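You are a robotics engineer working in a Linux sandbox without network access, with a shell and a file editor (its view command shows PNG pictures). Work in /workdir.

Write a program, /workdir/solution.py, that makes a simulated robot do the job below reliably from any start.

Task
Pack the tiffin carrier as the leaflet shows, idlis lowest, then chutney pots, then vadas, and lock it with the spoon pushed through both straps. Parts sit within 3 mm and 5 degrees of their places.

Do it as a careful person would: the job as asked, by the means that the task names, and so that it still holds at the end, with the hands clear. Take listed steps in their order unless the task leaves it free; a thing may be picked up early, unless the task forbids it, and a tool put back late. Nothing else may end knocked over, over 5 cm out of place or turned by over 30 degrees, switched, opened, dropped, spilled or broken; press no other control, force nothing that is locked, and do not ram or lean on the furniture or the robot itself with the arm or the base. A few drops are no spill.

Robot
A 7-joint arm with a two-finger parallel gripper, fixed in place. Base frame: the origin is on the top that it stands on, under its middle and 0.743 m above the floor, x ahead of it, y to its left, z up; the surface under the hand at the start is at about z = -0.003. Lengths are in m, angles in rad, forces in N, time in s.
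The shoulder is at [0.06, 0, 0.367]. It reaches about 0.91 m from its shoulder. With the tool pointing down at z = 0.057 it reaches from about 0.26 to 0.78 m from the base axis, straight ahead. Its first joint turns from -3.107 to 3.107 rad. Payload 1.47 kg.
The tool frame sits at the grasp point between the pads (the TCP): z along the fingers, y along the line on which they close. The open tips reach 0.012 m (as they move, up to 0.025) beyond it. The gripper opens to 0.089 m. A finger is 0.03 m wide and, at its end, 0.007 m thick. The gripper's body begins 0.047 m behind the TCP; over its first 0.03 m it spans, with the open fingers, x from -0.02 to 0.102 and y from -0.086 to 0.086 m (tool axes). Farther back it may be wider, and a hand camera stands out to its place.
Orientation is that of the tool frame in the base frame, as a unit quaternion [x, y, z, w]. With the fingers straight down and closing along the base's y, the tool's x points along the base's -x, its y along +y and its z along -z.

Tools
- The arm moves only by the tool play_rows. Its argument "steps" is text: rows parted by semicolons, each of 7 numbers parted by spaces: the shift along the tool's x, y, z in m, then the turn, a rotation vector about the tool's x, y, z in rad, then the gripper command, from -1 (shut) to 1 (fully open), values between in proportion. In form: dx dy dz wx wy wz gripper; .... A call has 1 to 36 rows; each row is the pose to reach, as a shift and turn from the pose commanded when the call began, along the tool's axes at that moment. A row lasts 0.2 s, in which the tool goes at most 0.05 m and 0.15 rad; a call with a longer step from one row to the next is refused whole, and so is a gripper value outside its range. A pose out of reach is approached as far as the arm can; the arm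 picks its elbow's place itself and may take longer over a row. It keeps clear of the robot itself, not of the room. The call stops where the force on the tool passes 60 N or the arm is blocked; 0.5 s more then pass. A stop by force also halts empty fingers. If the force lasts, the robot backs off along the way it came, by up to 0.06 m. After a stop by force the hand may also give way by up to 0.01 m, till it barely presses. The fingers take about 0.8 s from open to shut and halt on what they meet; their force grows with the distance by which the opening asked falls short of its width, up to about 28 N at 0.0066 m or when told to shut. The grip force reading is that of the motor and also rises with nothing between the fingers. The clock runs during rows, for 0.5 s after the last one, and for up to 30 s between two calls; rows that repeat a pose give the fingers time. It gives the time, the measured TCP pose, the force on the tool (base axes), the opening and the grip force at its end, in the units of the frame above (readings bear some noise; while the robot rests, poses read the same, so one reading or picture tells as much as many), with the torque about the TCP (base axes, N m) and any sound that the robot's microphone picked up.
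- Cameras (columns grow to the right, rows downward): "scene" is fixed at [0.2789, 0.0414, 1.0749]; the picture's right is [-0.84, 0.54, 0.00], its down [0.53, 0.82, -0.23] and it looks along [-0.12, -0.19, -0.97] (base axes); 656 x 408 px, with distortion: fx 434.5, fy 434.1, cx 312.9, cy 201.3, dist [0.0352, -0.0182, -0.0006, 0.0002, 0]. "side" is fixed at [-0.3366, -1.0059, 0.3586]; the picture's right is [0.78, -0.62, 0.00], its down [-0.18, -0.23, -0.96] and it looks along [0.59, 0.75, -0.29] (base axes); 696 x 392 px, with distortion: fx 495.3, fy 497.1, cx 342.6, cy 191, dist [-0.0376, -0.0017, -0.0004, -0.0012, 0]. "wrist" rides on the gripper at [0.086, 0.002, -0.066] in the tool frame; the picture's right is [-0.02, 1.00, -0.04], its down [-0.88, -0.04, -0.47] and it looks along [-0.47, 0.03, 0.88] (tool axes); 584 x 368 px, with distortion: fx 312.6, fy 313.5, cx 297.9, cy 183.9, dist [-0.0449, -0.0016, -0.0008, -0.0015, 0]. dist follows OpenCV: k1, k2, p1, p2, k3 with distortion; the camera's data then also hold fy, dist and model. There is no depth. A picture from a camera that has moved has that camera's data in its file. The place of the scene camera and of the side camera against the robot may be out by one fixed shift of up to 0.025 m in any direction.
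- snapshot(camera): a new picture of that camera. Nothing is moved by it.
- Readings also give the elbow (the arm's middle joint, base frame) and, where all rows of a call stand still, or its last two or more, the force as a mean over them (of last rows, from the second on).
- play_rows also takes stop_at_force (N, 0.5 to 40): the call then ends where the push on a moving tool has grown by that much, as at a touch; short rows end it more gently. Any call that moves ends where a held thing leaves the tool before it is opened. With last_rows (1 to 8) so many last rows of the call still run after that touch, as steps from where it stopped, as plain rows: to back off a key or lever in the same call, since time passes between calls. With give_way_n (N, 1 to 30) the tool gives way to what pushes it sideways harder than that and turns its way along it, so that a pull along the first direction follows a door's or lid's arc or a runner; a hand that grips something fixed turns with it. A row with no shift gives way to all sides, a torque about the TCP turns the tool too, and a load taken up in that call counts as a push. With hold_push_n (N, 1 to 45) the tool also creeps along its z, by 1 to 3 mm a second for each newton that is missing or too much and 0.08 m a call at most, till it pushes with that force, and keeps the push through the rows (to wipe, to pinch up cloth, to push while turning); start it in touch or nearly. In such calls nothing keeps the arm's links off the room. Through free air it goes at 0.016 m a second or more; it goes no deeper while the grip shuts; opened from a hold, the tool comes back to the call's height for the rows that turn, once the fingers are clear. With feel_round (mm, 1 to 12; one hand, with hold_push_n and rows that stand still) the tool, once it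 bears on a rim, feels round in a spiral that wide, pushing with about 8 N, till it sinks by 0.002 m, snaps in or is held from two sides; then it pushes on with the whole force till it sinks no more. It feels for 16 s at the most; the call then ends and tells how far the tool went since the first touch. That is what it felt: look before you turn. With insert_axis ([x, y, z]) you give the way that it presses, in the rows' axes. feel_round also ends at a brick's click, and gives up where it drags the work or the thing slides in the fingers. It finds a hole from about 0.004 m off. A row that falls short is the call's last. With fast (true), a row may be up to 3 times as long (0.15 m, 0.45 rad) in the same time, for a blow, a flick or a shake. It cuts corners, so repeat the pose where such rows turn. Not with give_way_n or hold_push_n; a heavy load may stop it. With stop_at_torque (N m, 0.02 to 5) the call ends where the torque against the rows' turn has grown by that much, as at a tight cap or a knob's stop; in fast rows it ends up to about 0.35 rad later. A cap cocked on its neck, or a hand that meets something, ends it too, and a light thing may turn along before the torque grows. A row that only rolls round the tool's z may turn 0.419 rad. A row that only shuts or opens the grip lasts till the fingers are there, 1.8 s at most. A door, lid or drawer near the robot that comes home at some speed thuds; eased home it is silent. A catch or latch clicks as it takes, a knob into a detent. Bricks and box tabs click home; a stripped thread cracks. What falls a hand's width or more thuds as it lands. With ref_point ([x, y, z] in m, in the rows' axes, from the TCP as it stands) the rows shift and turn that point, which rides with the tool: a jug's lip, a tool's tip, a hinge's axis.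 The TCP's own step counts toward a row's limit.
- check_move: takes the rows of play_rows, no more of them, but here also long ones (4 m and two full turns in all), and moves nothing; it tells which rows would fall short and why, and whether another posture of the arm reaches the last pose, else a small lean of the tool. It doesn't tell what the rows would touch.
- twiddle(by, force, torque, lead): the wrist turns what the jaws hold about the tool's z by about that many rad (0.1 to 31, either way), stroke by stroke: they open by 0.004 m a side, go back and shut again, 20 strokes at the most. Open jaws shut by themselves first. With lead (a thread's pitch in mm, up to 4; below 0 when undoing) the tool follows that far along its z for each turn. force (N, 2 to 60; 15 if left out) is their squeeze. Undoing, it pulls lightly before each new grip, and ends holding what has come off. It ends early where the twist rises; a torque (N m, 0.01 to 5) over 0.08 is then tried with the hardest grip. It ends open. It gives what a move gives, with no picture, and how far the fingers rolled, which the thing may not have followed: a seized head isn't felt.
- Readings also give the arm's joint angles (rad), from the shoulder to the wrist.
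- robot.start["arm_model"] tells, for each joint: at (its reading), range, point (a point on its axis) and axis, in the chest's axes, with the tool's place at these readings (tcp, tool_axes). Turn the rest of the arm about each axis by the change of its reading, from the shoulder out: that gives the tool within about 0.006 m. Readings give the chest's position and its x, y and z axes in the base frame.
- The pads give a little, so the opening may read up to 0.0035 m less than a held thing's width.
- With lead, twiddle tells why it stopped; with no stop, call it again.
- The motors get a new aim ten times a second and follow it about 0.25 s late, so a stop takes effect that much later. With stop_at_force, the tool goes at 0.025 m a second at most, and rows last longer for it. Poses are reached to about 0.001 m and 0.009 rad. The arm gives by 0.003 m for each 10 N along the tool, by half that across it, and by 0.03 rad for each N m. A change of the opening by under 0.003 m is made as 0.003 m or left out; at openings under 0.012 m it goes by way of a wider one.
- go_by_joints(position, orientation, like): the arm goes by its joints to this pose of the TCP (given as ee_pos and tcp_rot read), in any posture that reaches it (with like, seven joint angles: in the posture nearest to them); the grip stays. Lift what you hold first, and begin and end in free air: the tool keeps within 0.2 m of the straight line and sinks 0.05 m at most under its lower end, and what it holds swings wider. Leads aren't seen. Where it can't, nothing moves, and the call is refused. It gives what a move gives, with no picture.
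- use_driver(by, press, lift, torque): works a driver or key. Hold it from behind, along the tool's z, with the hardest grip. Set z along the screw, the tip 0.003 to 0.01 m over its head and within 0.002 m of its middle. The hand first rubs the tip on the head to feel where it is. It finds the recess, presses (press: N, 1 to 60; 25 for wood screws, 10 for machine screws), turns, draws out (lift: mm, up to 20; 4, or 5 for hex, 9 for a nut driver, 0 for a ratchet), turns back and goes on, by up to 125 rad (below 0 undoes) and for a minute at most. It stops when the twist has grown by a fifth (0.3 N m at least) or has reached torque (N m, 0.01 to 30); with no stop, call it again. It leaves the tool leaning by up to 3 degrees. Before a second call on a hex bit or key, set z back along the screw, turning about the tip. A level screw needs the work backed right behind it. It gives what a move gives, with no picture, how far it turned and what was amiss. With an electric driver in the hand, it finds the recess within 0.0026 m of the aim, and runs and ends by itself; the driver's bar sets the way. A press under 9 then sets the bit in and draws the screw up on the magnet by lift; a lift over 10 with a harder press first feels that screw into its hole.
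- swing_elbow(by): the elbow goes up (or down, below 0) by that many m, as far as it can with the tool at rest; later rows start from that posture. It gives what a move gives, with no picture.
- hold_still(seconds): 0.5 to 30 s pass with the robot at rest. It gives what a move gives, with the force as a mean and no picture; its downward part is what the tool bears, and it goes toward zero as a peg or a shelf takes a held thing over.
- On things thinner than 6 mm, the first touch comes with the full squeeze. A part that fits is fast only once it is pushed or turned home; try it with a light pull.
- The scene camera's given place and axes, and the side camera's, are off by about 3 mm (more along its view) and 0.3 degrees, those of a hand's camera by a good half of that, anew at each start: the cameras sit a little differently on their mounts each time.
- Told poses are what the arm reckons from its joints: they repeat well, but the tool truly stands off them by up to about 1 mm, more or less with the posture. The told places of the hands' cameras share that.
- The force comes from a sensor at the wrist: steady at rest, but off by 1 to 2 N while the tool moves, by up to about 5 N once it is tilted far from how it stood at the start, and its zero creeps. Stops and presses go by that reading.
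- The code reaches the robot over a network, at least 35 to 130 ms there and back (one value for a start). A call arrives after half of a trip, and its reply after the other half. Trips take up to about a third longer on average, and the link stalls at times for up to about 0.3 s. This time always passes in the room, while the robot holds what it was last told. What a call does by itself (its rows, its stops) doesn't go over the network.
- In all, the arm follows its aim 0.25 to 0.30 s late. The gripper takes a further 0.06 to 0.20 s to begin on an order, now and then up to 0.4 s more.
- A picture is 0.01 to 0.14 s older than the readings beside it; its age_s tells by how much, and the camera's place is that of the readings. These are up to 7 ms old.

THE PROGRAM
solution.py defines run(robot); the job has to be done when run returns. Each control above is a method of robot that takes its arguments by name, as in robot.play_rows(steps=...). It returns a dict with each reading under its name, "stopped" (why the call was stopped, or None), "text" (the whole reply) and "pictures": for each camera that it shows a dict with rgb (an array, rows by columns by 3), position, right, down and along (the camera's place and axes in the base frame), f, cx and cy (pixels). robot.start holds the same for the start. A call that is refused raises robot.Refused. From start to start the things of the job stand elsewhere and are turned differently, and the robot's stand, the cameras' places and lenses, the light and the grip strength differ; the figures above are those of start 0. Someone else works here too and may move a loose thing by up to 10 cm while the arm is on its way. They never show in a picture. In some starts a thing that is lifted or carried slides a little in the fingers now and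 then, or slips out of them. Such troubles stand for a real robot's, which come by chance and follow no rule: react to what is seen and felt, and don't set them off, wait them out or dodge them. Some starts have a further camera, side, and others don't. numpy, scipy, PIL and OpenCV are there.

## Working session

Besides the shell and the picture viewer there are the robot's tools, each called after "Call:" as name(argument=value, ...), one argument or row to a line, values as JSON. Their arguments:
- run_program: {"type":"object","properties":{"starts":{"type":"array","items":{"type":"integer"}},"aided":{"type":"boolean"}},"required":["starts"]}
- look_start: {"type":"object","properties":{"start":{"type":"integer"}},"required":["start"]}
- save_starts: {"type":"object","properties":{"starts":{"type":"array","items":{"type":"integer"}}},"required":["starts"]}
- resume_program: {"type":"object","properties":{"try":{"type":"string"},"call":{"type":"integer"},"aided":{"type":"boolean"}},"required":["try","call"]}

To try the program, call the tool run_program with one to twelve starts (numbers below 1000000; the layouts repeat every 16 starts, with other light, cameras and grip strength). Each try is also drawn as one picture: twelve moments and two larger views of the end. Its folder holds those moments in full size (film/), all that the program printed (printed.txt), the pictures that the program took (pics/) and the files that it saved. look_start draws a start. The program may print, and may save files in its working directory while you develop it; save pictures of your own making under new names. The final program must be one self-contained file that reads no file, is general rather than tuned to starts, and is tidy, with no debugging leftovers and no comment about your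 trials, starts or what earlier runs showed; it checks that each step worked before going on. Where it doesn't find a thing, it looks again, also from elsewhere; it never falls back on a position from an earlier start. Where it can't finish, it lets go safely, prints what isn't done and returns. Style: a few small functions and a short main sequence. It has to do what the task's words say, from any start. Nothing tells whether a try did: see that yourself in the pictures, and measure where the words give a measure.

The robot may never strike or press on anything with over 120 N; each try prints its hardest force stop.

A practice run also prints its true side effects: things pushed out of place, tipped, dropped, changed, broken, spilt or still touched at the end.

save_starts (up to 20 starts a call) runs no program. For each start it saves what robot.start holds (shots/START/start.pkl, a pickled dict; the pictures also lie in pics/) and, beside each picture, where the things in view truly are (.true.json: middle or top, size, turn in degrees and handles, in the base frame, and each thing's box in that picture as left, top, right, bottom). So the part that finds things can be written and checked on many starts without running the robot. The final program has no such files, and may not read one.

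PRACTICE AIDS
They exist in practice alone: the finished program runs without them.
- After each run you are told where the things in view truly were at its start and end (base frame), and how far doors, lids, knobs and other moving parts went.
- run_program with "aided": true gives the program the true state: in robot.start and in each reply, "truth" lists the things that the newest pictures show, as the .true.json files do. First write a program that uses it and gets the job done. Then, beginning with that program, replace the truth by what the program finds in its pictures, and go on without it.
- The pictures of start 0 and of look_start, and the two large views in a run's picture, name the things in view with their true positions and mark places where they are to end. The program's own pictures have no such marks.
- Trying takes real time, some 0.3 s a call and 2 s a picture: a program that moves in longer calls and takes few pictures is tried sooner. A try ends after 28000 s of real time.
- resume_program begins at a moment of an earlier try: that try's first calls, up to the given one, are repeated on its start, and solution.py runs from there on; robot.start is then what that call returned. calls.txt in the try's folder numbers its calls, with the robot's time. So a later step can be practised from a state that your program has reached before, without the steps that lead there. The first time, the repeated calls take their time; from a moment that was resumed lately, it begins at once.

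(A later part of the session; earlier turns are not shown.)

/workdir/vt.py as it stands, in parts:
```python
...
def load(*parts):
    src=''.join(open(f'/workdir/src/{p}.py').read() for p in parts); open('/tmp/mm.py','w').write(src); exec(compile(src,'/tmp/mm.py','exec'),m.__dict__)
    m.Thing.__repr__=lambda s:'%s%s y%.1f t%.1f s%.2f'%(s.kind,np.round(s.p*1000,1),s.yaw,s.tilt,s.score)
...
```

Call:
run_program(
  starts=[245,325,341,311,312,313,314,323,320,329,333,334],
  aided=false,
)

```text
start 245: the program ran to its end; ended at 2477 s after 1580 calls; force stops 0; side effects: none; picture: runs/066_start245/film.png
truly, at the start (base frame, m): tiffin frame middle [0.245, 0.014, 0.09], turned -175.0 degrees; tiffin tin middle [0.159, 0.361, 0.025], turned 156.0 degrees; tiffin tin middle [0.184, 0.216, 0.025], turned -79.0 degrees; tiffin tin middle [0.316, 0.374, 0.025], turned 59.0 degrees; tiffin lid middle [0.328, 0.223, 0.015], turned 124.0 degrees; idli middle [0.391, 0.019, 0.007], turned 109.0 degrees; idli middle [0.416, -0.323, 0.012], turned -36.0 degrees; idli middle [0.302, -0.17, 0.012], turned -135.0 degrees; idli middle [0.243, -0.176, 0.012], turned -143.0 degrees; chutney pot middle [0.373, -0.161, 0.017], turned 26.0 degrees; chutney pot middle [0.341, -0.228, 0.017], turned 77.0 degrees; chutney pot middle [0.339, -0.313, 0.017], turned 34.0 degrees; vada middle [0.275, -0.326, 0.012], turned -20.0 degrees; vada middle [0.412, -0.251, 0.012], turned 140.0 degrees; vada middle [0.257, -0.244, 0.012], turned -111.0 degrees; tiffin handle middle [0.2, -0.269, 0.027], turned 105.0 degrees
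truly, at the end (base frame, m): tiffin frame middle [0.253, 0.014, 0.09], turned -148.0 degrees; tiffin tin middle [0.253, 0.014, 0.068], turned 97.0 degrees; tiffin tin middle [0.253, 0.013, 0.111], turned -156.0 degrees; tiffin tin middle [0.253, 0.015, 0.026], turned 33.0 degrees; tiffin lid middle [0.254, 0.014, 0.144], turned 120.0 degrees; idli middle [0.246, -0.02, 0.018], turned 125.0 degrees; idli middle [0.262, 0.049, 0.018], turned 86.0 degrees; idli middle [0.288, 0.006, 0.018], turned -138.0 degrees; idli middle [0.219, 0.022, 0.018], turned -111.0 degrees; chutney pot middle [0.27, -0.014, 0.066], turned 6.0 degrees; chutney pot middle [0.22, 0.013, 0.066], turned 119.0 degrees; chutney pot middle [0.268, 0.043, 0.066], turned -122.0 degrees; vada middle [0.221, 0.012, 0.103], turned 31.0 degrees; vada middle [0.27, 0.043, 0.103], turned -153.0 degrees; vada middle [0.271, -0.015, 0.103], turned 16.0 degrees; tiffin handle middle [0.254, 0.013, 0.185], turned -148.0 degrees
Starting over with the idli: the idli slipped out of the fingers
Starting over with the idli: something is in the way of the idli
Starting over with the idli: something is in the way of the idli
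Starting over with the idli: something is in the way of the idli
Starting over with the idli: something is in the way of the idli
Starting over with the idli: something is in the way of the idli
Starting over with the idli: something is in the way of the idli
Starting over with the idli: something is in the way of the idli
Starting over with the idli: something is in the way of the idli
Starting over with the idli: something is in the way of the idli
Starting over with the pot: the pot is not where it was

start 325: the program ran to its end; ended at 2412 s after 1548 calls; force stops 0; side effects: none; picture: runs/066_start325/film.png
truly, at the start (base frame, m): tiffin frame middle [0.245, 0.014, 0.09], turned -175.0 degrees; tiffin tin middle [0.159, 0.361, 0.025], turned 156.0 degrees; tiffin tin middle [0.184, 0.216, 0.025], turned -79.0 degrees; tiffin tin middle [0.316, 0.374, 0.025], turned 59.0 degrees; tiffin lid middle [0.328, 0.223, 0.015], turned 124.0 degrees; idli middle [0.391, 0.019, 0.007], turned 109.0 degrees; idli middle [0.416, -0.323, 0.012], turned -36.0 degrees; idli middle [0.302, -0.17, 0.012], turned -135.0 degrees; idli middle [0.243, -0.176, 0.012], turned -143.0 degrees; chutney pot middle [0.373, -0.161, 0.017], turned 26.0 degrees; chutney pot middle [0.341, -0.228, 0.017], turned 77.0 degrees; chutney pot middle [0.339, -0.313, 0.017], turned 34.0 degrees; vada middle [0.275, -0.326, 0.012], turned -20.0 degrees; vada middle [0.412, -0.251, 0.012], turned 140.0 degrees; vada middle [0.257, -0.244, 0.012], turned -111.0 degrees; tiffin handle middle [0.2, -0.269, 0.027], turned 105.0 degrees
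truly, at the end (base frame, m): tiffin frame middle [0.247, 0.014, 0.09], turned -149.0 degrees; tiffin tin middle [0.248, 0.014, 0.111], turned 127.0 degrees; tiffin tin middle [0.247, 0.014, 0.068], turned -85.0 degrees; tiffin tin middle [0.247, 0.015, 0.026], turned 31.0 degrees; tiffin lid middle [0.249, 0.015, 0.144], turned 115.0 degrees; idli middle [0.282, 0.006, 0.018], turned -114.0 degrees; idli middle [0.256, 0.05, 0.018], turned 79.0 degrees; idli middle [0.213, 0.023, 0.018], turned -103.0 degrees; idli middle [0.238, -0.022, 0.018], turned -22.0 degrees; chutney pot middle [0.214, 0.013, 0.066], turned -168.0 degrees; chutney pot middle [0.265, -0.015, 0.066], turned 63.0 degrees; chutney pot middle [0.264, 0.043, 0.066], turned -114.0 degrees; vada middle [0.214, 0.014, 0.103], turned 171.0 degrees; vada middle [0.262, 0.043, 0.103], turned -153.0 degrees; vada middle [0.265, -0.014, 0.103], turned 15.0 degrees; tiffin handle middle [0.246, 0.014, 0.185], turned -148.0 degrees
Starting over with the spoon: it slipped out of the fingers

start 341: the program ran to its end; ended at 2123 s after 1360 calls; force stops 0; side effects: none; picture: runs/066_start341/film.png
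truly, at the start (base frame, m): tiffin frame middle [0.245, 0.014, 0.09], turned -175.0 degrees; tiffin tin middle [0.159, 0.361, 0.025], turned 156.0 degrees; tiffin tin middle [0.184, 0.216, 0.025], turned -79.0 degrees; tiffin tin middle [0.316, 0.374, 0.025], turned 59.0 degrees; tiffin lid middle [0.328, 0.223, 0.015], turned 124.0 degrees; idli middle [0.391, 0.019, 0.007], turned 109.0 degrees; idli middle [0.416, -0.323, 0.012], turned -36.0 degrees; idli middle [0.302, -0.17, 0.012], turned -135.0 degrees; idli middle [0.243, -0.176, 0.012], turned -143.0 degrees; chutney pot middle [0.373, -0.161, 0.017], turned 26.0 degrees; chutney pot middle [0.341, -0.228, 0.017], turned 77.0 degrees; chutney pot middle [0.339, -0.313, 0.017], turned 34.0 degrees; vada middle [0.275, -0.326, 0.012], turned -20.0 degrees; vada middle [0.412, -0.251, 0.012], turned 140.0 degrees; vada middle [0.257, -0.244, 0.012], turned -111.0 degrees; tiffin handle middle [0.2, -0.269, 0.027], turned 105.0 degrees
truly, at the end (base frame, m): tiffin frame middle [0.246, 0.015, 0.09], turned -150.0 degrees; tiffin tin middle [0.246, 0.015, 0.111], turned 125.0 degrees; tiffin tin middle [0.247, 0.015, 0.068], turned -88.0 degrees; tiffin tin middle [0.246, 0.014, 0.026], turned 29.0 degrees; tiffin lid middle [0.247, 0.015, 0.144], turned 113.0 degrees; idli middle [0.237, -0.02, 0.018], turned -97.0 degrees; idli middle [0.255, 0.048, 0.018], turned 78.0 degrees; idli middle [0.213, 0.024, 0.018], turned -105.0 degrees; idli middle [0.28, 0.005, 0.018], turned -8.0 degrees; chutney pot middle [0.214, 0.015, 0.066], turned -165.0 degrees; chutney pot middle [0.262, -0.014, 0.066], turned 57.0 degrees; chutney pot middle [0.263, 0.043, 0.066], turned 30.0 degrees; vada middle [0.214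, 0.015, 0.103], turned 29.0 degrees; vada middle [0.263, 0.043, 0.103], turned -155.0 degrees; vada middle [0.263, -0.014, 0.103], turned 13.0 degrees; tiffin handle middle [0.247, 0.016, 0.185], turned -150.0 degrees

start 311: the program ran to its end; ended at 1828 s after 1225 calls; force stops 0; side effects: none; picture: runs/066_start311/film.png
truly, at the start (base frame, m): tiffin frame middle [0.495, -0.213, 0.08], turned -164.0 degrees; tiffin tin middle [0.825, -0.075, 0.022], turned -11.0 degrees; tiffin tin middle [0.693, -0.097, 0.022], turned -73.0 degrees; tiffin tin middle [0.847, -0.224, 0.022], turned -32.0 degrees; tiffin lid middle [0.695, -0.23, 0.013], turned -137.0 degrees; idli middle [0.415, -0.355, 0.005], turned 1.0 degrees; idli middle [0.218, -0.244, 0.009], turned -106.0 degrees; idli middle [0.189, -0.375, 0.009], turned -142.0 degrees; idli middle [0.302, -0.22, 0.009], turned 1.0 degrees; chutney pot middle [0.27, -0.357, 0.014], turned -86.0 degrees; chutney pot middle [0.278, -0.287, 0.014], turned -123.0 degrees; chutney pot middle [0.2, -0.296, 0.014], turned 93.0 degrees; vada middle [0.114, -0.372, 0.009], turned -114.0 degrees; vada middle [0.129, -0.231, 0.009], turned -100.0 degrees; vada middle [0.134, -0.291, 0.009], turned 11.0 degrees; tiffin handle middle [0.205, -0.177, 0.023], turned 3.0 degrees
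truly, at the end (base frame, m): tiffin frame middle [0.495, -0.213, 0.08], turned -164.0 degrees; tiffin tin middle [0.495, -0.214, 0.06], turned 45.0 degrees; tiffin tin middle [0.495, -0.214, 0.021], turned -88.0 degrees; tiffin tin middle [0.495, -0.213, 0.099], turned -34.0 degrees; tiffin lid middle [0.496, -0.213, 0.129], turned -141.0 degrees; idli middle [0.479, -0.241, 0.015], turned -133.0 degrees; idli middle [0.468, -0.197, 0.015], turned -46.0 degrees; idli middle [0.522, -0.229, 0.015], turned -36.0 degrees; idli middle [0.51, -0.186, 0.015], turned -143.0 degrees; chutney pot middle [0.475, -0.235, 0.058], turned 104.0 degrees; chutney pot middle [0.523, -0.221, 0.058], turned 43.0 degrees; chutney pot middle [0.487, -0.186, 0.058], turned -98.0 degrees; vada middle [0.487, -0.184, 0.092], turned -120.0 degrees; vada middle [0.524, -0.221, 0.092], turned -134.0 degrees; vada middle [0.474, -0.235, 0.092], turned 93.0 degrees; tiffin handle middle [0.496, -0.213, 0.166], turned 16.0 degrees
Starting over with the vada: the vada is not where it was

start 312: the program ran to its end; ended at 2722 s after 1884 calls; force stops 0; side effects: none; picture: runs/066_start312/film.png
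truly, at the start (base frame, m): tiffin frame middle [0.3, -0.216, 0.077], turned 77.0 degrees; tiffin tin middle [0.375, 0.052, 0.02], turned -25.0 degrees; tiffin tin middle [0.241, 0.027, 0.02], turned -40.0 degrees; tiffin tin middle [0.347, 0.184, 0.02], turned -30.0 degrees; tiffin lid middle [0.214, 0.179, 0.012], turned -38.0 degrees; idli middle [0.427, -0.193, 0.004], turned -156.0 degrees; idli middle [0.458, -0.431, 0.008], turned 177.0 degrees; idli middle [0.34, -0.521, 0.008], turned -64.0 degrees; idli middle [0.444, -0.556, 0.008], turned 66.0 degrees; chutney pot middle [0.4, -0.452, 0.013], turned 57.0 degrees; chutney pot middle [0.322, -0.377, 0.013], turned 79.0 degrees; chutney pot middle [0.468, -0.492, 0.013], turned -31.0 degrees; vada middle [0.396, -0.262, 0.004], turned -91.0 degrees; vada middle [0.338, -0.451, 0.008], turned -129.0 degrees; vada middle [0.39, -0.545, 0.008], turned -116.0 degrees; tiffin handle middle [0.276, -0.467, 0.022], turned 90.0 degrees
truly, at the end (base frame, m): tiffin frame middle [0.301, -0.219, 0.077], turned 77.0 degrees; tiffin tin middle [0.3, -0.219, 0.058], turned -28.0 degrees; tiffin tin middle [0.3, -0.219, 0.095], turned -54.0 degrees; tiffin tin middle [0.301, -0.22, 0.02], turned -104.0 degrees; tiffin lid middle [0.301, -0.22, 0.124], turned -101.0 degrees; idli middle [0.283, -0.193, 0.014], turned -171.0 degrees; idli middle [0.327, -0.204, 0.014], turned -118.0 degrees; idli middle [0.317, -0.245, 0.014], turned -82.0 degrees; idli middle [0.275, -0.236, 0.014], turned 68.0 degrees; chutney pot middle [0.32, -0.197, 0.056], turned 154.0 degrees; chutney pot middle [0.271, -0.213, 0.056], turned -179.0 degrees; chutney pot middle [0.309, -0.248, 0.056], turned -64.0 degrees; vada middle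 [0.272, -0.213, 0.089], turned -119.0 degrees; vada middle [0.32, -0.198, 0.089], turned -17.0 degrees; vada middle [0.308, -0.247, 0.089], turned -132.0 degrees; tiffin handle middle [0.3, -0.218, 0.16], turned -104.0 degrees
Starting over with the lid: it slipped out of the fingers
Starting over with the handle: the handle does not seat

start 313: the program ran to its end; ended at 1608 s after 1101 calls; force stops 0; side effects: none; picture: runs/066_start313/film.png
truly, at the start (base frame, m): tiffin frame middle [0.343, -0.365, 0.081], turned 130.0 degrees; tiffin tin middle [0.253, -0.614, 0.025], turned -70.0 degrees; tiffin tin middle [0.422, -0.743, 0.025], turned 160.0 degrees; tiffin tin middle [0.418, -0.602, 0.025], turned 132.0 degrees; tiffin lid middle [0.292, -0.758, 0.017], turned 60.0 degrees; idli middle [0.313, -0.068, 0.013], turned -102.0 degrees; idli middle [0.358, 0.014, 0.013], turned 68.0 degrees; idli middle [0.43, -0.114, 0.013], turned -106.0 degrees; idli middle [0.432, -0.179, 0.013], turned 152.0 degrees; chutney pot middle [0.444, -0.061, 0.017], turned -46.0 degrees; chutney pot middle [0.456, 0.009, 0.017], turned 38.0 degrees; chutney pot middle [0.29, -0.169, 0.017], turned -154.0 degrees; vada middle [0.346, -0.162, 0.013], turned 69.0 degrees; vada middle [0.368, -0.073, 0.013], turned -106.0 degrees; vada middle [0.294, 0.006, 0.013], turned -153.0 degrees; tiffin handle middle [0.13, -0.638, 0.022], turned 91.0 degrees
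truly, at the end (base frame, m): tiffin frame middle [0.344, -0.365, 0.081], turned 130.0 degrees; tiffin tin middle [0.344, -0.365, 0.025], turned -50.0 degrees; tiffin tin middle [0.343, -0.363, 0.099], turned -138.0 degrees; tiffin tin middle [0.344, -0.364, 0.062], turned 142.0 degrees; tiffin lid middle [0.344, -0.365, 0.127], turned 105.0 degrees; idli middle [0.341, -0.396, 0.018], turned 123.0 degrees; idli middle [0.347, -0.334, 0.018], turned 29.0 degrees; idli middle [0.374, -0.367, 0.018], turned 165.0 degrees; idli middle [0.313, -0.362, 0.018], turned 47.0 degrees; chutney pot middle [0.339, -0.336, 0.06], turned -15.0 degrees; chutney pot middle [0.371, -0.374, 0.06], turned -87.0 degrees; chutney pot middle [0.323, -0.383, 0.06], turned 101.0 degrees; vada middle [0.339, -0.335, 0.092], turned -50.0 degrees; vada middle [0.371, -0.372, 0.092], turned 35.0 degrees; vada middle [0.323, -0.381, 0.092], turned -113.0 degrees; tiffin handle middle [0.345, -0.365, 0.163], turned 130.0 degrees

start 314: the program ran to its end; ended at 1729 s after 1185 calls; force stops 0; side effects: none; picture: runs/066_start314/film.png
truly, at the start (base frame, m): tiffin frame middle [0.377, -0.276, 0.078], turned -77.0 degrees; tiffin tin middle [0.196, 0.11, 0.021], turned 72.0 degrees; tiffin tin middle [0.22, -0.027, 0.021], turned -27.0 degrees; tiffin tin middle [0.326, 0.149, 0.021], turned 16.0 degrees; tiffin lid middle [0.364, -0.009, 0.012], turned 149.0 degrees; idli middle [0.502, -0.407, 0.008], turned 64.0 degrees; idli middle [0.38, -0.413, 0.008], turned -162.0 degrees; idli middle [0.492, -0.533, 0.008], turned 5.0 degrees; idli middle [0.344, -0.513, 0.008], turned -172.0 degrees; chutney pot middle [0.432, -0.501, 0.013], turned 65.0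 degrees; chutney pot middle [0.439, -0.583, 0.013], turned 56.0 degrees; chutney pot middle [0.352, -0.617, 0.013], turned 37.0 degrees; vada middle [0.445, -0.435, 0.008], turned -94.0 degrees; vada middle [0.506, -0.476, 0.008], turned -31.0 degrees; vada middle [0.498, -0.61, 0.008], turned -149.0 degrees; tiffin handle middle [0.18, -0.546, 0.018], turned -95.0 degrees
truly, at the end (base frame, m): tiffin frame middle [0.377, -0.276, 0.078], turned -77.0 degrees; tiffin tin middle [0.377, -0.277, 0.059], turned 26.0 degrees; tiffin tin middle [0.378, -0.276, 0.097], turned -14.0 degrees; tiffin tin middle [0.377, -0.277, 0.02], turned -154.0 degrees; tiffin lid middle [0.376, -0.276, 0.127], turned 12.0 degrees; idli middle [0.36, -0.303, 0.014], turned -98.0 degrees; idli middle [0.35, -0.26, 0.014], turned -123.0 degrees; idli middle [0.394, -0.25, 0.014], turned -171.0 degrees; idli middle [0.404, -0.292, 0.014], turned -164.0 degrees; chutney pot middle [0.385, -0.247, 0.057], turned -163.0 degrees; chutney pot middle [0.347, -0.283, 0.057], turned 124.0 degrees; chutney pot middle [0.397, -0.298, 0.057], turned 37.0 degrees; vada middle [0.386, -0.248, 0.09], turned 39.0 degrees; vada middle [0.349, -0.283, 0.09], turned -17.0 degrees; vada middle [0.397, -0.298, 0.09], turned -107.0 degrees; tiffin handle middle [0.377, -0.275, 0.163], turned -77.0 degrees
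Starting over with the spoon: the spoon does not go through the straps

start 323: the program ran to its end; ended at 2130 s after 1389 calls; force stops 0; side effects: none; picture: runs/066_start323/film.png
truly, at the start (base frame, m): tiffin frame middle [0.252, 0.01, 0.089], turned -177.0 degrees; tiffin tin middle [0.202, 0.277, 0.023], turned -176.0 degrees; tiffin tin middle [0.343, 0.218, 0.023], turned -96.0 degrees; tiffin tin middle [0.399, 0.353, 0.023], turned 114.0 degrees; tiffin lid middle [0.259, 0.411, 0.014], turned 38.0 degrees; idli middle [0.413, -0.008, 0.005], turned 9.0 degrees; idli middle [0.234, -0.149, 0.01], turned 138.0 degrees; idli middle [0.363, -0.292, 0.01], turned 51.0 degrees; idli middle [0.215, -0.262, 0.01], turned -126.0 degrees; chutney pot middle [0.313, -0.175, 0.015], turned 50.0 degrees; chutney pot middle [0.359, -0.356, 0.015], turned 65.0 degrees; chutney pot middle [0.208, -0.326, 0.015], turned 43.0 degrees; vada middle [0.373, -0.197, 0.01], turned 177.0 degrees; vada middle [0.284, -0.266, 0.01], turned 169.0 degrees; vada middle [0.275, -0.329, 0.01], turned 3.0 degrees; tiffin handle middle [0.0, -0.292, 0.021], turned -104.0 degrees
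truly, at the end (base frame, m): tiffin frame middle [0.254, 0.011, 0.089], turned -151.0 degrees; tiffin tin middle [0.253, 0.011, 0.11], turned 113.0 degrees; tiffin tin middle [0.254, 0.011, 0.067], turned -88.0 degrees; tiffin tin middle [0.253, 0.011, 0.024], turned 92.0 degrees; tiffin lid middle [0.254, 0.012, 0.144], turned 8.0 degrees; idli middle [0.244, -0.023, 0.016], turned 164.0 degrees; idli middle [0.289, 0.001, 0.016], turned 26.0 degrees; idli middle [0.263, 0.046, 0.016], turned 15.0 degrees; idli middle [0.22, 0.022, 0.016], turned -72.0 degrees; chutney pot middle [0.22, 0.012, 0.065], turned 83.0 degrees; chutney pot middle [0.271, 0.04, 0.065], turned 159.0 degrees; chutney pot middle [0.271, -0.019, 0.065], turned 58.0 degrees; vada middle [0.27, 0.04, 0.103], turned -109.0 degrees; vada middle [0.27, -0.018, 0.103], turned -57.0 degrees; vada middle [0.219, 0.011, 0.103], turned -88.0 degrees; tiffin handle middle [0.254, 0.012, 0.186], turned 30.0 degrees
Starting over with the pot: the pot is not where it was

start 320: the program ran to its end; ended at 1998 s after 1361 calls; force stops 1, the hardest at 72 N; side effects: none; picture: runs/066_start320/film.png
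truly, at the start (base frame, m): tiffin frame middle [0.207, -0.243, 0.09], turned 92.0 degrees; tiffin tin middle [0.211, -0.036, 0.025], turned 81.0 degrees; tiffin tin middle [0.359, -0.068, 0.025], turned 123.0 degrees; tiffin tin middle [0.236, 0.112, 0.025], turned 77.0 degrees; tiffin lid middle [0.391, 0.086, 0.016], turned -177.0 degrees; idli middle [0.349, -0.362, 0.007], turned 166.0 degrees; idli middle [0.176, -0.411, 0.012], turned -160.0 degrees; idli middle [0.126, -0.527, 0.012], turned -76.0 degrees; idli middle [0.274, -0.607, 0.012], turned -150.0 degrees; chutney pot middle [0.299, -0.531, 0.017], turned -64.0 degrees; chutney pot middle [0.236, -0.675, 0.017], turned -174.0 degrees; chutney pot middle [0.17, -0.63, 0.017], turned -138.0 degrees; vada middle [0.242, -0.453, 0.012], turned 174.0 degrees; vada middle [0.215, -0.548, 0.012], turned 16.0 degrees; vada middle [0.104, -0.608, 0.012], turned 32.0 degrees; tiffin handle middle [0.084, -0.494, 0.027], turned 67.0 degrees
truly, at the end (base frame, m): tiffin frame middle [0.207, -0.243, 0.09], turned 92.0 degrees; tiffin tin middle [0.208, -0.243, 0.111], turned -6.0 degrees; tiffin tin middle [0.209, -0.242, 0.025], turned -76.0 degrees; tiffin tin middle [0.208, -0.242, 0.068], turned -22.0 degrees; tiffin lid middle [0.208, -0.243, 0.144], turned 135.0 degrees; idli middle [0.184, -0.268, 0.018], turned -34.0 degrees; idli middle [0.183, -0.218, 0.018], turned -98.0 degrees; idli middle [0.233, -0.217, 0.018], turned 20.0 degrees; idli middle [0.234, -0.267, 0.018], turned -154.0 degrees; chutney pot middle [0.224, -0.213, 0.066], turned 63.0 degrees; chutney pot middle [0.225, -0.271, 0.066], turned -173.0 degrees; chutney pot middle [0.175, -0.243, 0.066], turned -58.0 degrees;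 vada middle [0.176, -0.244, 0.104], turned -110.0 degrees; vada middle [0.226, -0.271, 0.104], turned 27.0 degrees; vada middle [0.223, -0.214, 0.104], turned -177.0 degrees; tiffin handle middle [0.208, -0.244, 0.186], turned 92.0 degrees

start 329: the program ran to its end; ended at 1868 s after 1255 calls; force stops 0; side effects: none; picture: runs/066_start329/film.png
truly, at the start (base frame, m): tiffin frame middle [0.343, -0.365, 0.081], turned 130.0 degrees; tiffin tin middle [0.253, -0.614, 0.025], turned -70.0 degrees; tiffin tin middle [0.422, -0.743, 0.025], turned 160.0 degrees; tiffin tin middle [0.418, -0.602, 0.025], turned 132.0 degrees; tiffin lid middle [0.292, -0.758, 0.017], turned 60.0 degrees; idli middle [0.313, -0.068, 0.013], turned -102.0 degrees; idli middle [0.358, 0.014, 0.013], turned 68.0 degrees; idli middle [0.43, -0.114, 0.013], turned -106.0 degrees; idli middle [0.432, -0.179, 0.013], turned 152.0 degrees; chutney pot middle [0.444, -0.061, 0.017], turned -46.0 degrees; chutney pot middle [0.456, 0.009, 0.017], turned 38.0 degrees; chutney pot middle [0.29, -0.169, 0.017], turned -154.0 degrees; vada middle [0.346, -0.162, 0.013], turned 69.0 degrees; vada middle [0.368, -0.073, 0.013], turned -106.0 degrees; vada middle [0.294, 0.006, 0.013], turned -153.0 degrees; tiffin handle middle [0.13, -0.638, 0.022], turned 91.0 degrees
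truly, at the end (base frame, m): tiffin frame middle [0.343, -0.365, 0.081], turned 130.0 degrees; tiffin tin middle [0.342, -0.365, 0.025], turned -50.0 degrees; tiffin tin middle [0.343, -0.365, 0.099], turned -139.0 degrees; tiffin tin middle [0.342, -0.365, 0.062], turned 144.0 degrees; tiffin lid middle [0.343, -0.366, 0.127], turned 90.0 degrees; idli middle [0.339, -0.395, 0.018], turned 129.0 degrees; idli middle [0.344, -0.335, 0.018], turned 31.0 degrees; idli middle [0.371, -0.368, 0.018], turned 165.0 degrees; idli middle [0.311, -0.363, 0.018], turned 41.0 degrees; chutney pot middle [0.337, -0.337, 0.06], turned -15.0 degrees; chutney pot middle [0.369, -0.375, 0.06], turned 104.0 degrees; chutney pot middle [0.321, -0.384, 0.06], turned 47.0 degrees; vada middle [0.337, -0.338, 0.092], turned 99.0 degrees; vada middle [0.369, -0.375, 0.092], turned 29.0 degrees; vada middle [0.322, -0.383, 0.092], turned -38.0 degrees; tiffin handle middle [0.342, -0.364, 0.163], turned 130.0 degrees

start 333: the program ran to its end; ended at 1524 s after 995 calls; force stops 0; side effects: none; picture: runs/066_start333/film.png
truly, at the start (base frame, m): tiffin frame middle [0.408, -0.023, 0.077], turned 95.0 degrees; tiffin tin middle [0.214, -0.097, 0.018], turned -103.0 degrees; tiffin tin middle [0.328, -0.202, 0.018], turned -151.0 degrees; tiffin tin middle [0.228, -0.293, 0.018], turned 148.0 degrees; tiffin lid middle [0.123, -0.206, 0.009], turned 87.0 degrees; idli middle [0.72, 0.09, 0.005], turned -12.0 degrees; idli middle [0.632, 0.035, 0.005], turned -160.0 degrees; idli middle [0.673, 0.214, 0.005], turned -74.0 degrees; idli middle [0.721, 0.241, 0.005], turned -110.0 degrees; chutney pot middle [0.608, 0.181, 0.01], turned -178.0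 degrees; chutney pot middle [0.566, 0.138, 0.01], turned -69.0 degrees; chutney pot middle [0.797, 0.128, 0.01], turned 50.0 degrees; vada middle [0.507, -0.166, 0.001], turned -171.0 degrees; vada middle [0.663, 0.136, 0.005], turned -48.0 degrees; vada middle [0.734, 0.165, 0.005], turned 179.0 degrees; tiffin handle middle [0.735, 0.037, 0.019], turned -151.0 degrees
truly, at the end (base frame, m): tiffin frame middle [0.408, -0.023, 0.077], turned 95.0 degrees; tiffin tin middle [0.406, -0.023, 0.096], turned -70.0 degrees; tiffin tin middle [0.408, -0.023, 0.057], turned -97.0 degrees; tiffin tin middle [0.407, -0.023, 0.018], turned -158.0 degrees; tiffin lid middle [0.407, -0.023, 0.127], turned 152.0 degrees; idli middle [0.387, -0.048, 0.011], turned -122.0 degrees; idli middle [0.383, -0.001, 0.011], turned -45.0 degrees; idli middle [0.432, -0.043, 0.011], turned 150.0 degrees; idli middle [0.428, 0.002, 0.011], turned -70.0 degrees; chutney pot middle [0.437, -0.02, 0.055], turned 167.0 degrees; chutney pot middle [0.395, -0.05, 0.055], turned 171.0 degrees; chutney pot middle [0.391, 0.002, 0.055], turned 165.0 degrees; vada middle [0.437, -0.02, 0.089], turned -152.0 degrees; vada middle [0.394, -0.05, 0.089], turned -173.0 degrees; vada middle [0.39, 0.002, 0.089], turned -82.0 degrees; tiffin handle middle [0.407, -0.023, 0.164], turned 95.0 degrees

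start 334: the program ran to its end; ended at 1771 s after 1139 calls; force stops 0; side effects: none; picture: runs/066_start334/film.png
truly, at the start (base frame, m): tiffin frame middle [0.414, 0.197, 0.076], turned -111.0 degrees; tiffin tin middle [0.608, 0.541, 0.019], turned -80.0 degrees; tiffin tin middle [0.655, 0.32, 0.019], turned -59.0 degrees; tiffin tin middle [0.735, 0.442, 0.019], turned 1.0 degrees; tiffin lid middle [0.512, 0.41, 0.01], turned -69.0 degrees; idli middle [0.554, 0.094, 0.002], turned -164.0 degrees; idli middle [0.433, -0.082, 0.006], turned -21.0 degrees; idli middle [0.331, -0.165, 0.006], turned -34.0 degrees; idli middle [0.328, 0.009, 0.006], turned -106.0 degrees; chutney pot middle [0.355, -0.219, 0.011], turned 151.0 degrees; chutney pot middle [0.25, -0.153, 0.011], turned -169.0 degrees; chutney pot middle [0.359, -0.109, 0.011], turned -119.0 degrees; vada middle [0.481, 0.036, 0.002], turned 171.0 degrees; vada middle [0.399, -0.167, 0.006], turned -40.0 degrees; vada middle [0.289, -0.084, 0.006], turned 66.0 degrees; tiffin handle middle [0.244, -0.051, 0.02], turned 65.0 degrees
truly, at the end (base frame, m): tiffin frame middle [0.414, 0.197, 0.076], turned -111.0 degrees; tiffin tin middle [0.415, 0.197, 0.056], turned -2.0 degrees; tiffin tin middle [0.415, 0.198, 0.018], turned -31.0 degrees; tiffin tin middle [0.415, 0.197, 0.095], turned -20.0 degrees; tiffin lid middle [0.415, 0.198, 0.126], turned -70.0 degrees; idli middle [0.402, 0.226, 0.011], turned 17.0 degrees; idli middle [0.427, 0.168, 0.012], turned -42.0 degrees; idli middle [0.386, 0.184, 0.012], turned 35.0 degrees; idli middle [0.443, 0.21, 0.012], turned -162.0 degrees; chutney pot middle [0.411, 0.226, 0.055], turned 154.0 degrees; chutney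 pot middle [0.443, 0.186, 0.055], turned -115.0 degrees; chutney pot middle [0.393, 0.179, 0.055], turned -10.0 degrees; vada middle [0.411, 0.226, 0.088], turned -10.0 degrees; vada middle [0.393, 0.178, 0.088], turned 34.0 degrees; vada middle [0.442, 0.186, 0.088], turned -114.0 degrees; tiffin handle middle [0.415, 0.196, 0.163], turned -111.0 degrees
Starting over with the idli: the idli is not where it was
```

```bash
cd /workdir; ./fin2 <<'E'
245 -148 253 14 90 253 14 68 253 13 111 253 15 26 254 14 144 246 -20 262 49 288 6 219 22 270 -14 220 13 268 43 221 12 270 43 271 -15 254 13 185 -148
325 -149 247 14 90 248 14 111 247 14 68 247 15 26 249 15 144 282 6 256 50 213 23 238 -22 214 13 265 -15 264 43 214 14 262 43 265 -14 246 14 185 -148
341 -150 246 15 90 246 15 111 247 15 68 246 14 26 247 15 144 237 -20 255 48 213 24 280 5 214 15 262 -14 263 43 214 15 263 43 263 -14 247 16 185 -150
311 -164 495 -213 80 495 -214 60 495 -214 21 495 -213 99 496 -213 129 479 -241 468 -197 522 -229 510 -186 475 -235 523 -221 487 -186 487 -184 524 -221 474 -235 496 -213 166 16
312 77 301 -219 77 300 -219 58 300 -219 95 301 -220 20 301 -220 124 283 -193 327 -204 317 -245 275 -236 320 -197 271 -213 309 -248 272 -213 320 -198 308 -247 300 -218 160 -104
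313 130 344 -365 81 344 -365 25 343 -363 99 344 -364 62 344 -365 127 341 -396 347 -334 374 -367 313 -362 339 -336 371 -374 323 -383 339 -335 371 -372 323 -381 345 -365 163 130
314 -77 377 -276 78 377 -277 59 378 -276 97 377 -277 20 376 -276 127 360 -303 350 -260 394 -250 404 -292 385 -247 347 -283 397 -298 386 -248 349 -283 397 -298 377 -275 163 -77
323 -151 254 11 89 253 11 110 254 11 67 253 11 24 254 12 144 244 -23 289 1 263 46 220 22 220 12 271 40 271 -19 270 40 270 -18 219 11 254 12 186 30
320 92 207 -243 90 208 -243 111 209 -242 25 208 -242 68 208 -243 144 184 -268 183 -218 233 -217 234 -267 224 -213 225 -271 175 -243 176 -244 226 -271 223 -214 208 -244 186 92
329 130 343 -365 81 342 -365 25 343 -365 99 342 -365 62 343 -366 127 339 -395 344 -335 371 -368 311 -363 337 -337 369 -375 321 -384 337 -338 369 -375 322 -383 342 -364 163 130
333 95 408 -23 77 406 -23 96 408 -23 57 407 -23 18 407 -23 127 387 -48 383 -1 432 -43 428 2 437 -20 395 -50 391 2 437 -20 394 -50 390 2 407 -23 164 95
334 -111 414 197 76 415 197 56 415 198 18 415 197 95 415 198 126 402 226 427 168 386 184 443 210 411 226 443 186 393 179 411 226 393 178 442 186 415 196 163 -111
E
./ends 066; grep -v "^[0-9]* [0-9.]* s [a-z_]*$" runs/066_start320/calls.txt | cut -c1-200 | grep -v "as much as" | head
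```

```text
245 s1.06 tins 1.0 idli 1.5 pot 0.4 vada 1.6 lid 1.0 handle 1.4/0° z [ 27  67 107 138 177]
325 s1.06 tins 1.0 idli 2.1 pot 1.4 vada 1.1 lid 2.2 handle 1.0/1° z [ 27  67 107 138 177]
341 s1.06 tins 1.0 idli 1.2 pot 0.9 vada 0.9 lid 1.0 handle 1.4/0° z [ 27  67 107 138 177]
311 s0.97 tins 1.0 idli 1.0 pot 1.8 vada 0.8 lid 1.0 handle 1.0/0° z [ 26  67 107 138 176]
312 s0.93 tins 1.0 idli 1.7 pot 1.9 vada 1.5 lid 1.0 handle 1.4/-1° z [ 26  67 107 138 176]
313 s0.92 tins 2.2 idli 0.8 pot 0.9 vada 2.8 lid 0.0 handle 1.0/0° z [ 27  67 107 138 177]
314 s0.95 tins 1.0 idli 0.8 pot 1.3 vada 0.9 lid 1.0 handle 1.0/0° z [ 27  68 107 139 177]
323 s1.08 tins 1.0 idli 1.2 pot 1.1 vada 1.6 lid 1.0 handle 1.0/1° z [ 27  67 107 138 177]
320 s1.07 tins 2.2 idli 2.1 pot 1.7 vada 2.3 lid 1.0 handle 1.4/0° z [ 27  67 107 138 177]
329 s0.92 tins 1.0 idli 2.3 pot 1.1 vada 1.5 lid 1.0 handle 1.4/0° z [ 27  67 107 138 177]
333 s0.97 tins 2.0 idli 1.4 pot 1.1 vada 1.3 lid 1.0 handle 1.0/0° z [ 27  67 107 139 177]
334 s0.97 tins 1.4 idli 1.1 pot 2.4 vada 2.3 lid 1.4 handle 1.4/0° z [ 28  67 107 139 178]
```

View /tmp/m.png

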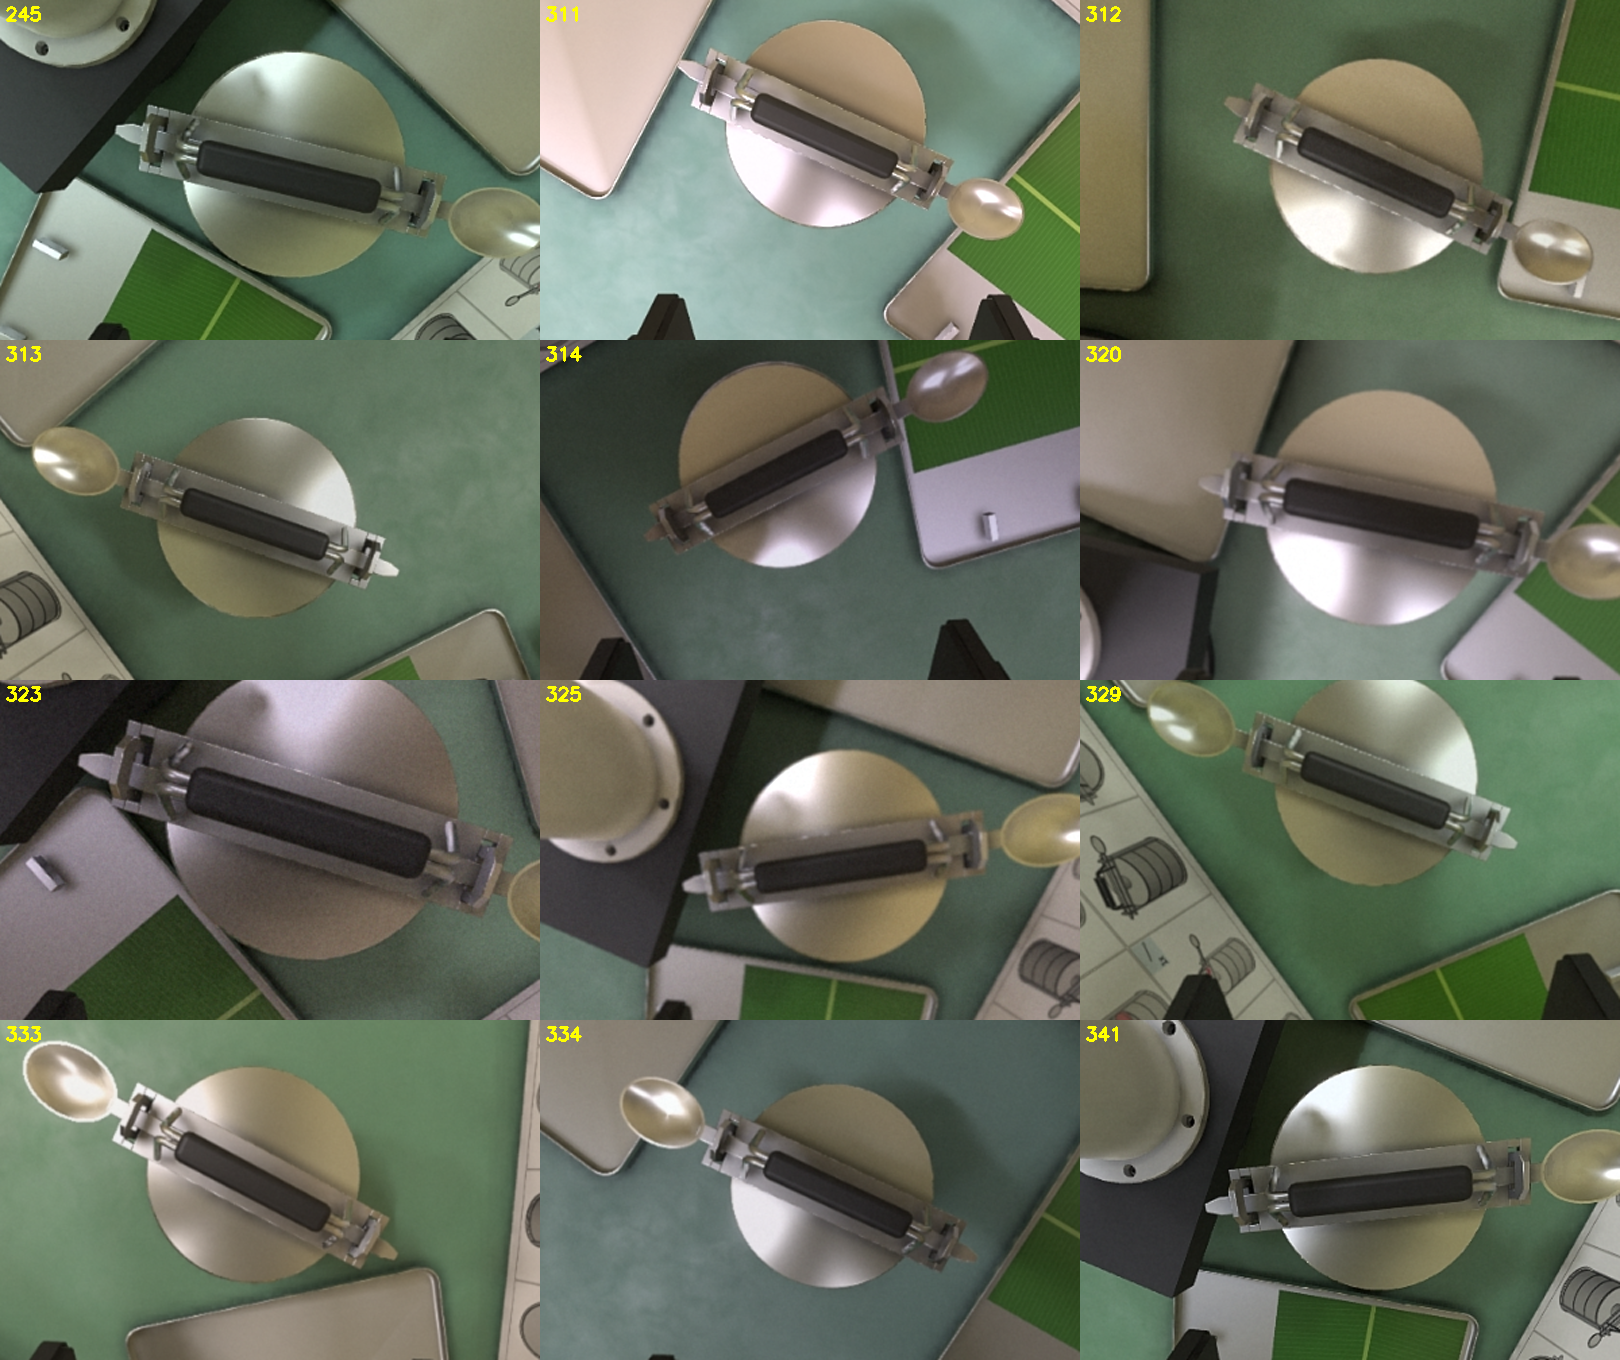

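View /tmp/m315.png

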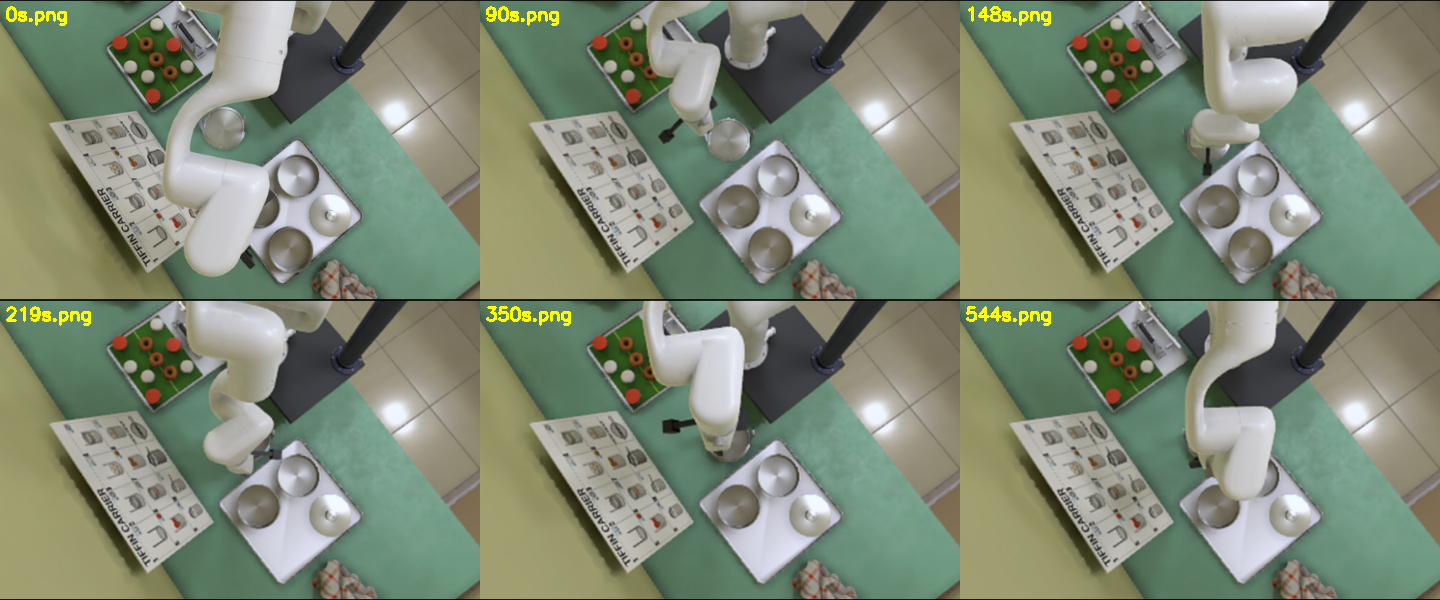

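```bash
cd /workdir && cat > cs <<'E'
#!/usr/bin/env python3
# cs RUN_startN [from to]: calls between snapshots, compressed
import sys,itertools
L=[l.split() for l in open(f'/workdir/runs/{sys.argv[1]}/calls.txt') if l[0].isdigit()]
a,b=map(int,(sys.argv[2:] or (0,9999))); seg=[]; out=[]
for l in L:
    if l[3]=='snapshot':
        if a<int(l[0])<=b: out.append(''.join(k+(str(n) if (n:=len(list(g)))>1 else '') for k,g in itertools.groupby(seg))+'@'+l[0])
        seg=[]
    else: seg.append(l[3][0])
print(' '.join(out))
E
chmod +x cs; head -3 runs/066_start320/calls.txt; ./cs 066_start320
```

```text
1 0.8 s play_rows
2 2.3 s go_by_joints
3 2.4 s check_move
pgch@5 gch@9 gch@13 gch@17 gcph@22 g2ch@27 gch@31 gch@35 gch@39 gch@43 gch@47 pgcp3hphphphphphphp4gcph@75 p2gcph@82 p2h@86 p5gcph@96 php5hphp4gcph@115 p2gcph@122 p2h@126 p3h4p2h4p2h4p2gcph@152 p4hp4gcph@166 p2gcph@173 p2h@177 p3h4p2h4p2gcp2h@198 p4hp4gcph@212 p2gcp3hphphphphphphphphph2phphp5gcph@253 p2gcp3hphphphphphphphph2php5gcph@290 p2gcph@297 p2h@301 p3h4p2h4p2gcp2h@322 p4hp4gcph@336 p2gcp3hphphphphphphphph2p5gcph@371 p2gcph@378 p2h@382 p3h4p2h4p2h8ph4pgcph@416 p4hp4gcph@430 p2gcp3hphphphphphphphphphph2phphp6gcph@474 p2gcp3hphphphphphphphph2p5gcph@509 p2gcp2h@517 p2h@521 p6gcph@532 php5hphp4gcph@551 p2gcp2hphphphphphphphph2phphp5gcph@589 p2gcp5hp4gcph@608 p2gcph@615 p2h@619 p5gcph@629 p4hp4gcph@643 p2gcph@650 p2h@654 p5gcph@664 p4hp5gcph@679 p2gcph@686 p2h@690 p5gcph@700 p4hp5gcph@715 p2gcp2h@723 p2h@727 p8gcph@740 php4hphp4gcph@758 p2gcp2hphphphphphphphph2php5gcph@794 p2gcph@801 p2h@805 p3h4p2h4p2h4p2h4p2h4p2h4p2h4p2gcph@855 p4hp4gcph@869 p2gcp2hphphphphphphphph2php5gcph@905 p2gcp2hphphphphphphphphph2php5gcph@943 p2gcph@950 p2h@954 p3h4p2h4p2gcp2h@975 p4hp4gcph@989 p2gcph@996 p2h@1000 p3h8p2gcp2h@1019 p4hp4gcph@1033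 p2gcph@1040 p2h@1044 p5gcph@1054 pgcph@1060 gcph@1065 php4hphp4gcph@1083 p2gcph@1090 p2h@1094 p5gcph@1104 php4hphp4gcph@1122 p2gcph@1129 p2h@1133 p3h@1138 p7hp5gcph@1156 p2h@1160 p3h@1165 p2gcph@1172 p15hphphphphphphphphphphphphphphphphphphphphphphphphphphphphphphphphphphphphphphphph3phphphphphphphp2hp4gcph@1296 pgcph@1302
```

```bash
cd /workdir && sed -n '/def look_round/,/def find_mount/p' src/vision.py | head -24; sed -n 17,28p runs/066_start320/calls.txt | tr '\n' ';'; python3 - <<'E'
import json,glob,numpy as np
for f in sorted(glob.glob('/workdir/runs/066_start320/pics/*wrist.json'),key=lambda s:int(s.split('/')[-1].split('_')[0]))[3:9]:
    j=json.load(open(f)); print(f[-14:],np.round(j['position'],3),np.round(j['along'],2))
E
cat > solution.py <<'E'
def run(robot):
    s = robot.start
    print({k: s.get(k) for k in ("stopped", "ee_pos", "tcp_rot", "force", "moment", "joint angles", "elbow")})
    robot.snapshot(camera="scene")
    robot.snapshot(camera="wrist")
E
```

```text
    def look_round(self, p):
        """Three pictures from high above a point."""
        views = []
        for side, back, lean in ((80, 0.06, 0), (180, 0.0, 20), (280, 0.06, 0)):
            yaw = self.arm.bearing(p) + side
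            with contextlib.suppress(Trouble):
                self.arm.travel(self.arm.gate(Pose(p - back * unit(yaw), yaw, lean)))
                views.append(self.look())
        return views

    def place(self, thing, points):
        return thing.p + np.asarray(points) * (MM if thing.kind in ("leaflet", "fingers") else self.scale) @ thing.axes.T

    def local(self, thing, points):
        return (points - thing.p) @ thing.axes / self.scale

    def hidden(self, points, thing, view):
        """Which of a thing's points lie behind other round things or behind the handle."""
        hidden = np.zeros(len(points), bool)
        for other in self.all("handle", *ROUND):
            if other is thing or span(other.p - thing.p) > 0.25:
                continue
            q, eye = self.local(other, points), self.local(other, view.p)
            radius, height = ROUND.get(other.kind, (0, 42))
17 22.6 s snapshot;18 25.2 s go_by_joints;19 25.3 s check_move;20 26.1 s play_rows;21 27.2 s hold_still;22 27.2 s snapshot;23 29.0 s go_by_joints;24 35.3 s go_by_joints;25 35.4 s check_move;26 36.4 s hold_still;27 36.5 s snapshot;28 38.4 s go_by_joints;016_wrist.json [ 0.332 -0.141  0.398] [-0.38 -0.29 -0.88]
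021_wrist.json [ 0.451 -0.458  0.398] [ 0.38  0.28 -0.88]
027_wrist.json [ 0.585 -0.402  0.423] [-0.03  0.15 -0.99]
033_wrist.json [ 0.314 -0.161  0.398] [ 0.15  0.45 -0.88]
037_wrist.json [0.396 0.002 0.423] [-0.14  0.06 -0.99]
042_wrist.json [0.314 0.165 0.399] [ 0.02 -0.47 -0.88]
```

Call:
resume_program(
  try="066_start320",
  call=23,
)

```text
start 320: the program ran to its end; ended at 28 s after 2 calls; force stops 1, the hardest at 61 N; side effects: none; picture: runs/067_start320/film.png
truly, at the start (base frame, m): tiffin frame middle [0.207, -0.243, 0.09], turned 92.0 degrees; tiffin tin middle [0.211, -0.036, 0.025], turned 81.0 degrees; tiffin tin middle [0.359, -0.068, 0.025], turned 123.0 degrees; tiffin tin middle [0.236, 0.112, 0.025], turned 77.0 degrees; tiffin lid middle [0.391, 0.086, 0.016], turned -177.0 degrees; idli middle [0.349, -0.362, 0.007], turned 166.0 degrees; idli middle [0.176, -0.411, 0.012], turned -160.0 degrees; idli middle [0.126, -0.527, 0.012], turned -76.0 degrees; idli middle [0.274, -0.607, 0.012], turned -150.0 degrees; chutney pot middle [0.299, -0.531, 0.017], turned -64.0 degrees; chutney pot middle [0.236, -0.675, 0.017], turned -174.0 degrees; chutney pot middle [0.17, -0.63, 0.017], turned -138.0 degrees; vada middle [0.242, -0.453, 0.012], turned 174.0 degrees; vada middle [0.215, -0.548, 0.012], turned 16.0 degrees; vada middle [0.104, -0.608, 0.012], turned 32.0 degrees; tiffin handle middle [0.084, -0.494, 0.027], turned 67.0 degrees
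truly, at the end (base frame, m): tiffin frame middle [0.207, -0.243, 0.09], turned 92.0 degrees; tiffin tin middle [0.211, -0.036, 0.025], turned 81.0 degrees; tiffin tin middle [0.359, -0.068, 0.025], turned 123.0 degrees; tiffin tin middle [0.236, 0.112, 0.025], turned 77.0 degrees; tiffin lid middle [0.391, 0.086, 0.016], turned -177.0 degrees; idli middle [0.349, -0.362, 0.007], turned 166.0 degrees; idli middle [0.176, -0.411, 0.012], turned -160.0 degrees; idli middle [0.126, -0.527, 0.012], turned -76.0 degrees; idli middle [0.274, -0.607, 0.012], turned -150.0 degrees; chutney pot middle [0.299, -0.531, 0.017], turned -64.0 degrees; chutney pot middle [0.236, -0.675, 0.017], turned -174.0 degrees; chutney pot middle [0.17, -0.63, 0.017], turned -138.0 degrees; vada middle [0.242, -0.453, 0.012], turned 174.0 degrees; vada middle [0.215, -0.548, 0.012], turned 16.0 degrees; vada middle [0.104, -0.608, 0.012], turned 32.0 degrees; tiffin handle middle [0.084, -0.494, 0.027], turned 67.0 degrees
{'stopped': 'the force on the tool passed its limit at 61 N (the readings are from after the stop); the commanded pose is now the measured one', 'ee_pos': [0.5373, -0.3756, 0.3319], 'tcp_rot': [0.971, -0.151, 0.176, 0.049], 'force': [0.2, 1.7, -0.2], 'moment': [-0.2, 0.05, -0.06], 'joint angles': [-0.684, 0.22, -0.007, 1.876, 0.15, 0.695, -0.48], 'elbow': [0.1489, -0.0729, 0.641]}
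```

```bash
cd /workdir && cp final_065.py solution.py && python3 - <<'E'
import cv2,glob,numpy as np
f=sorted(glob.glob('/workdir/runs/067_start320/pics/*.png'))[-2:]; print(f)
cv2.imwrite('/tmp/m.png',np.hstack([cv2.resize(cv2.imread(x),(600,375)) for x in f]))
E
```

```text
['/workdir/runs/067_start320/pics/029_scene.png', '/workdir/runs/067_start320/pics/030_wrist.png']
```

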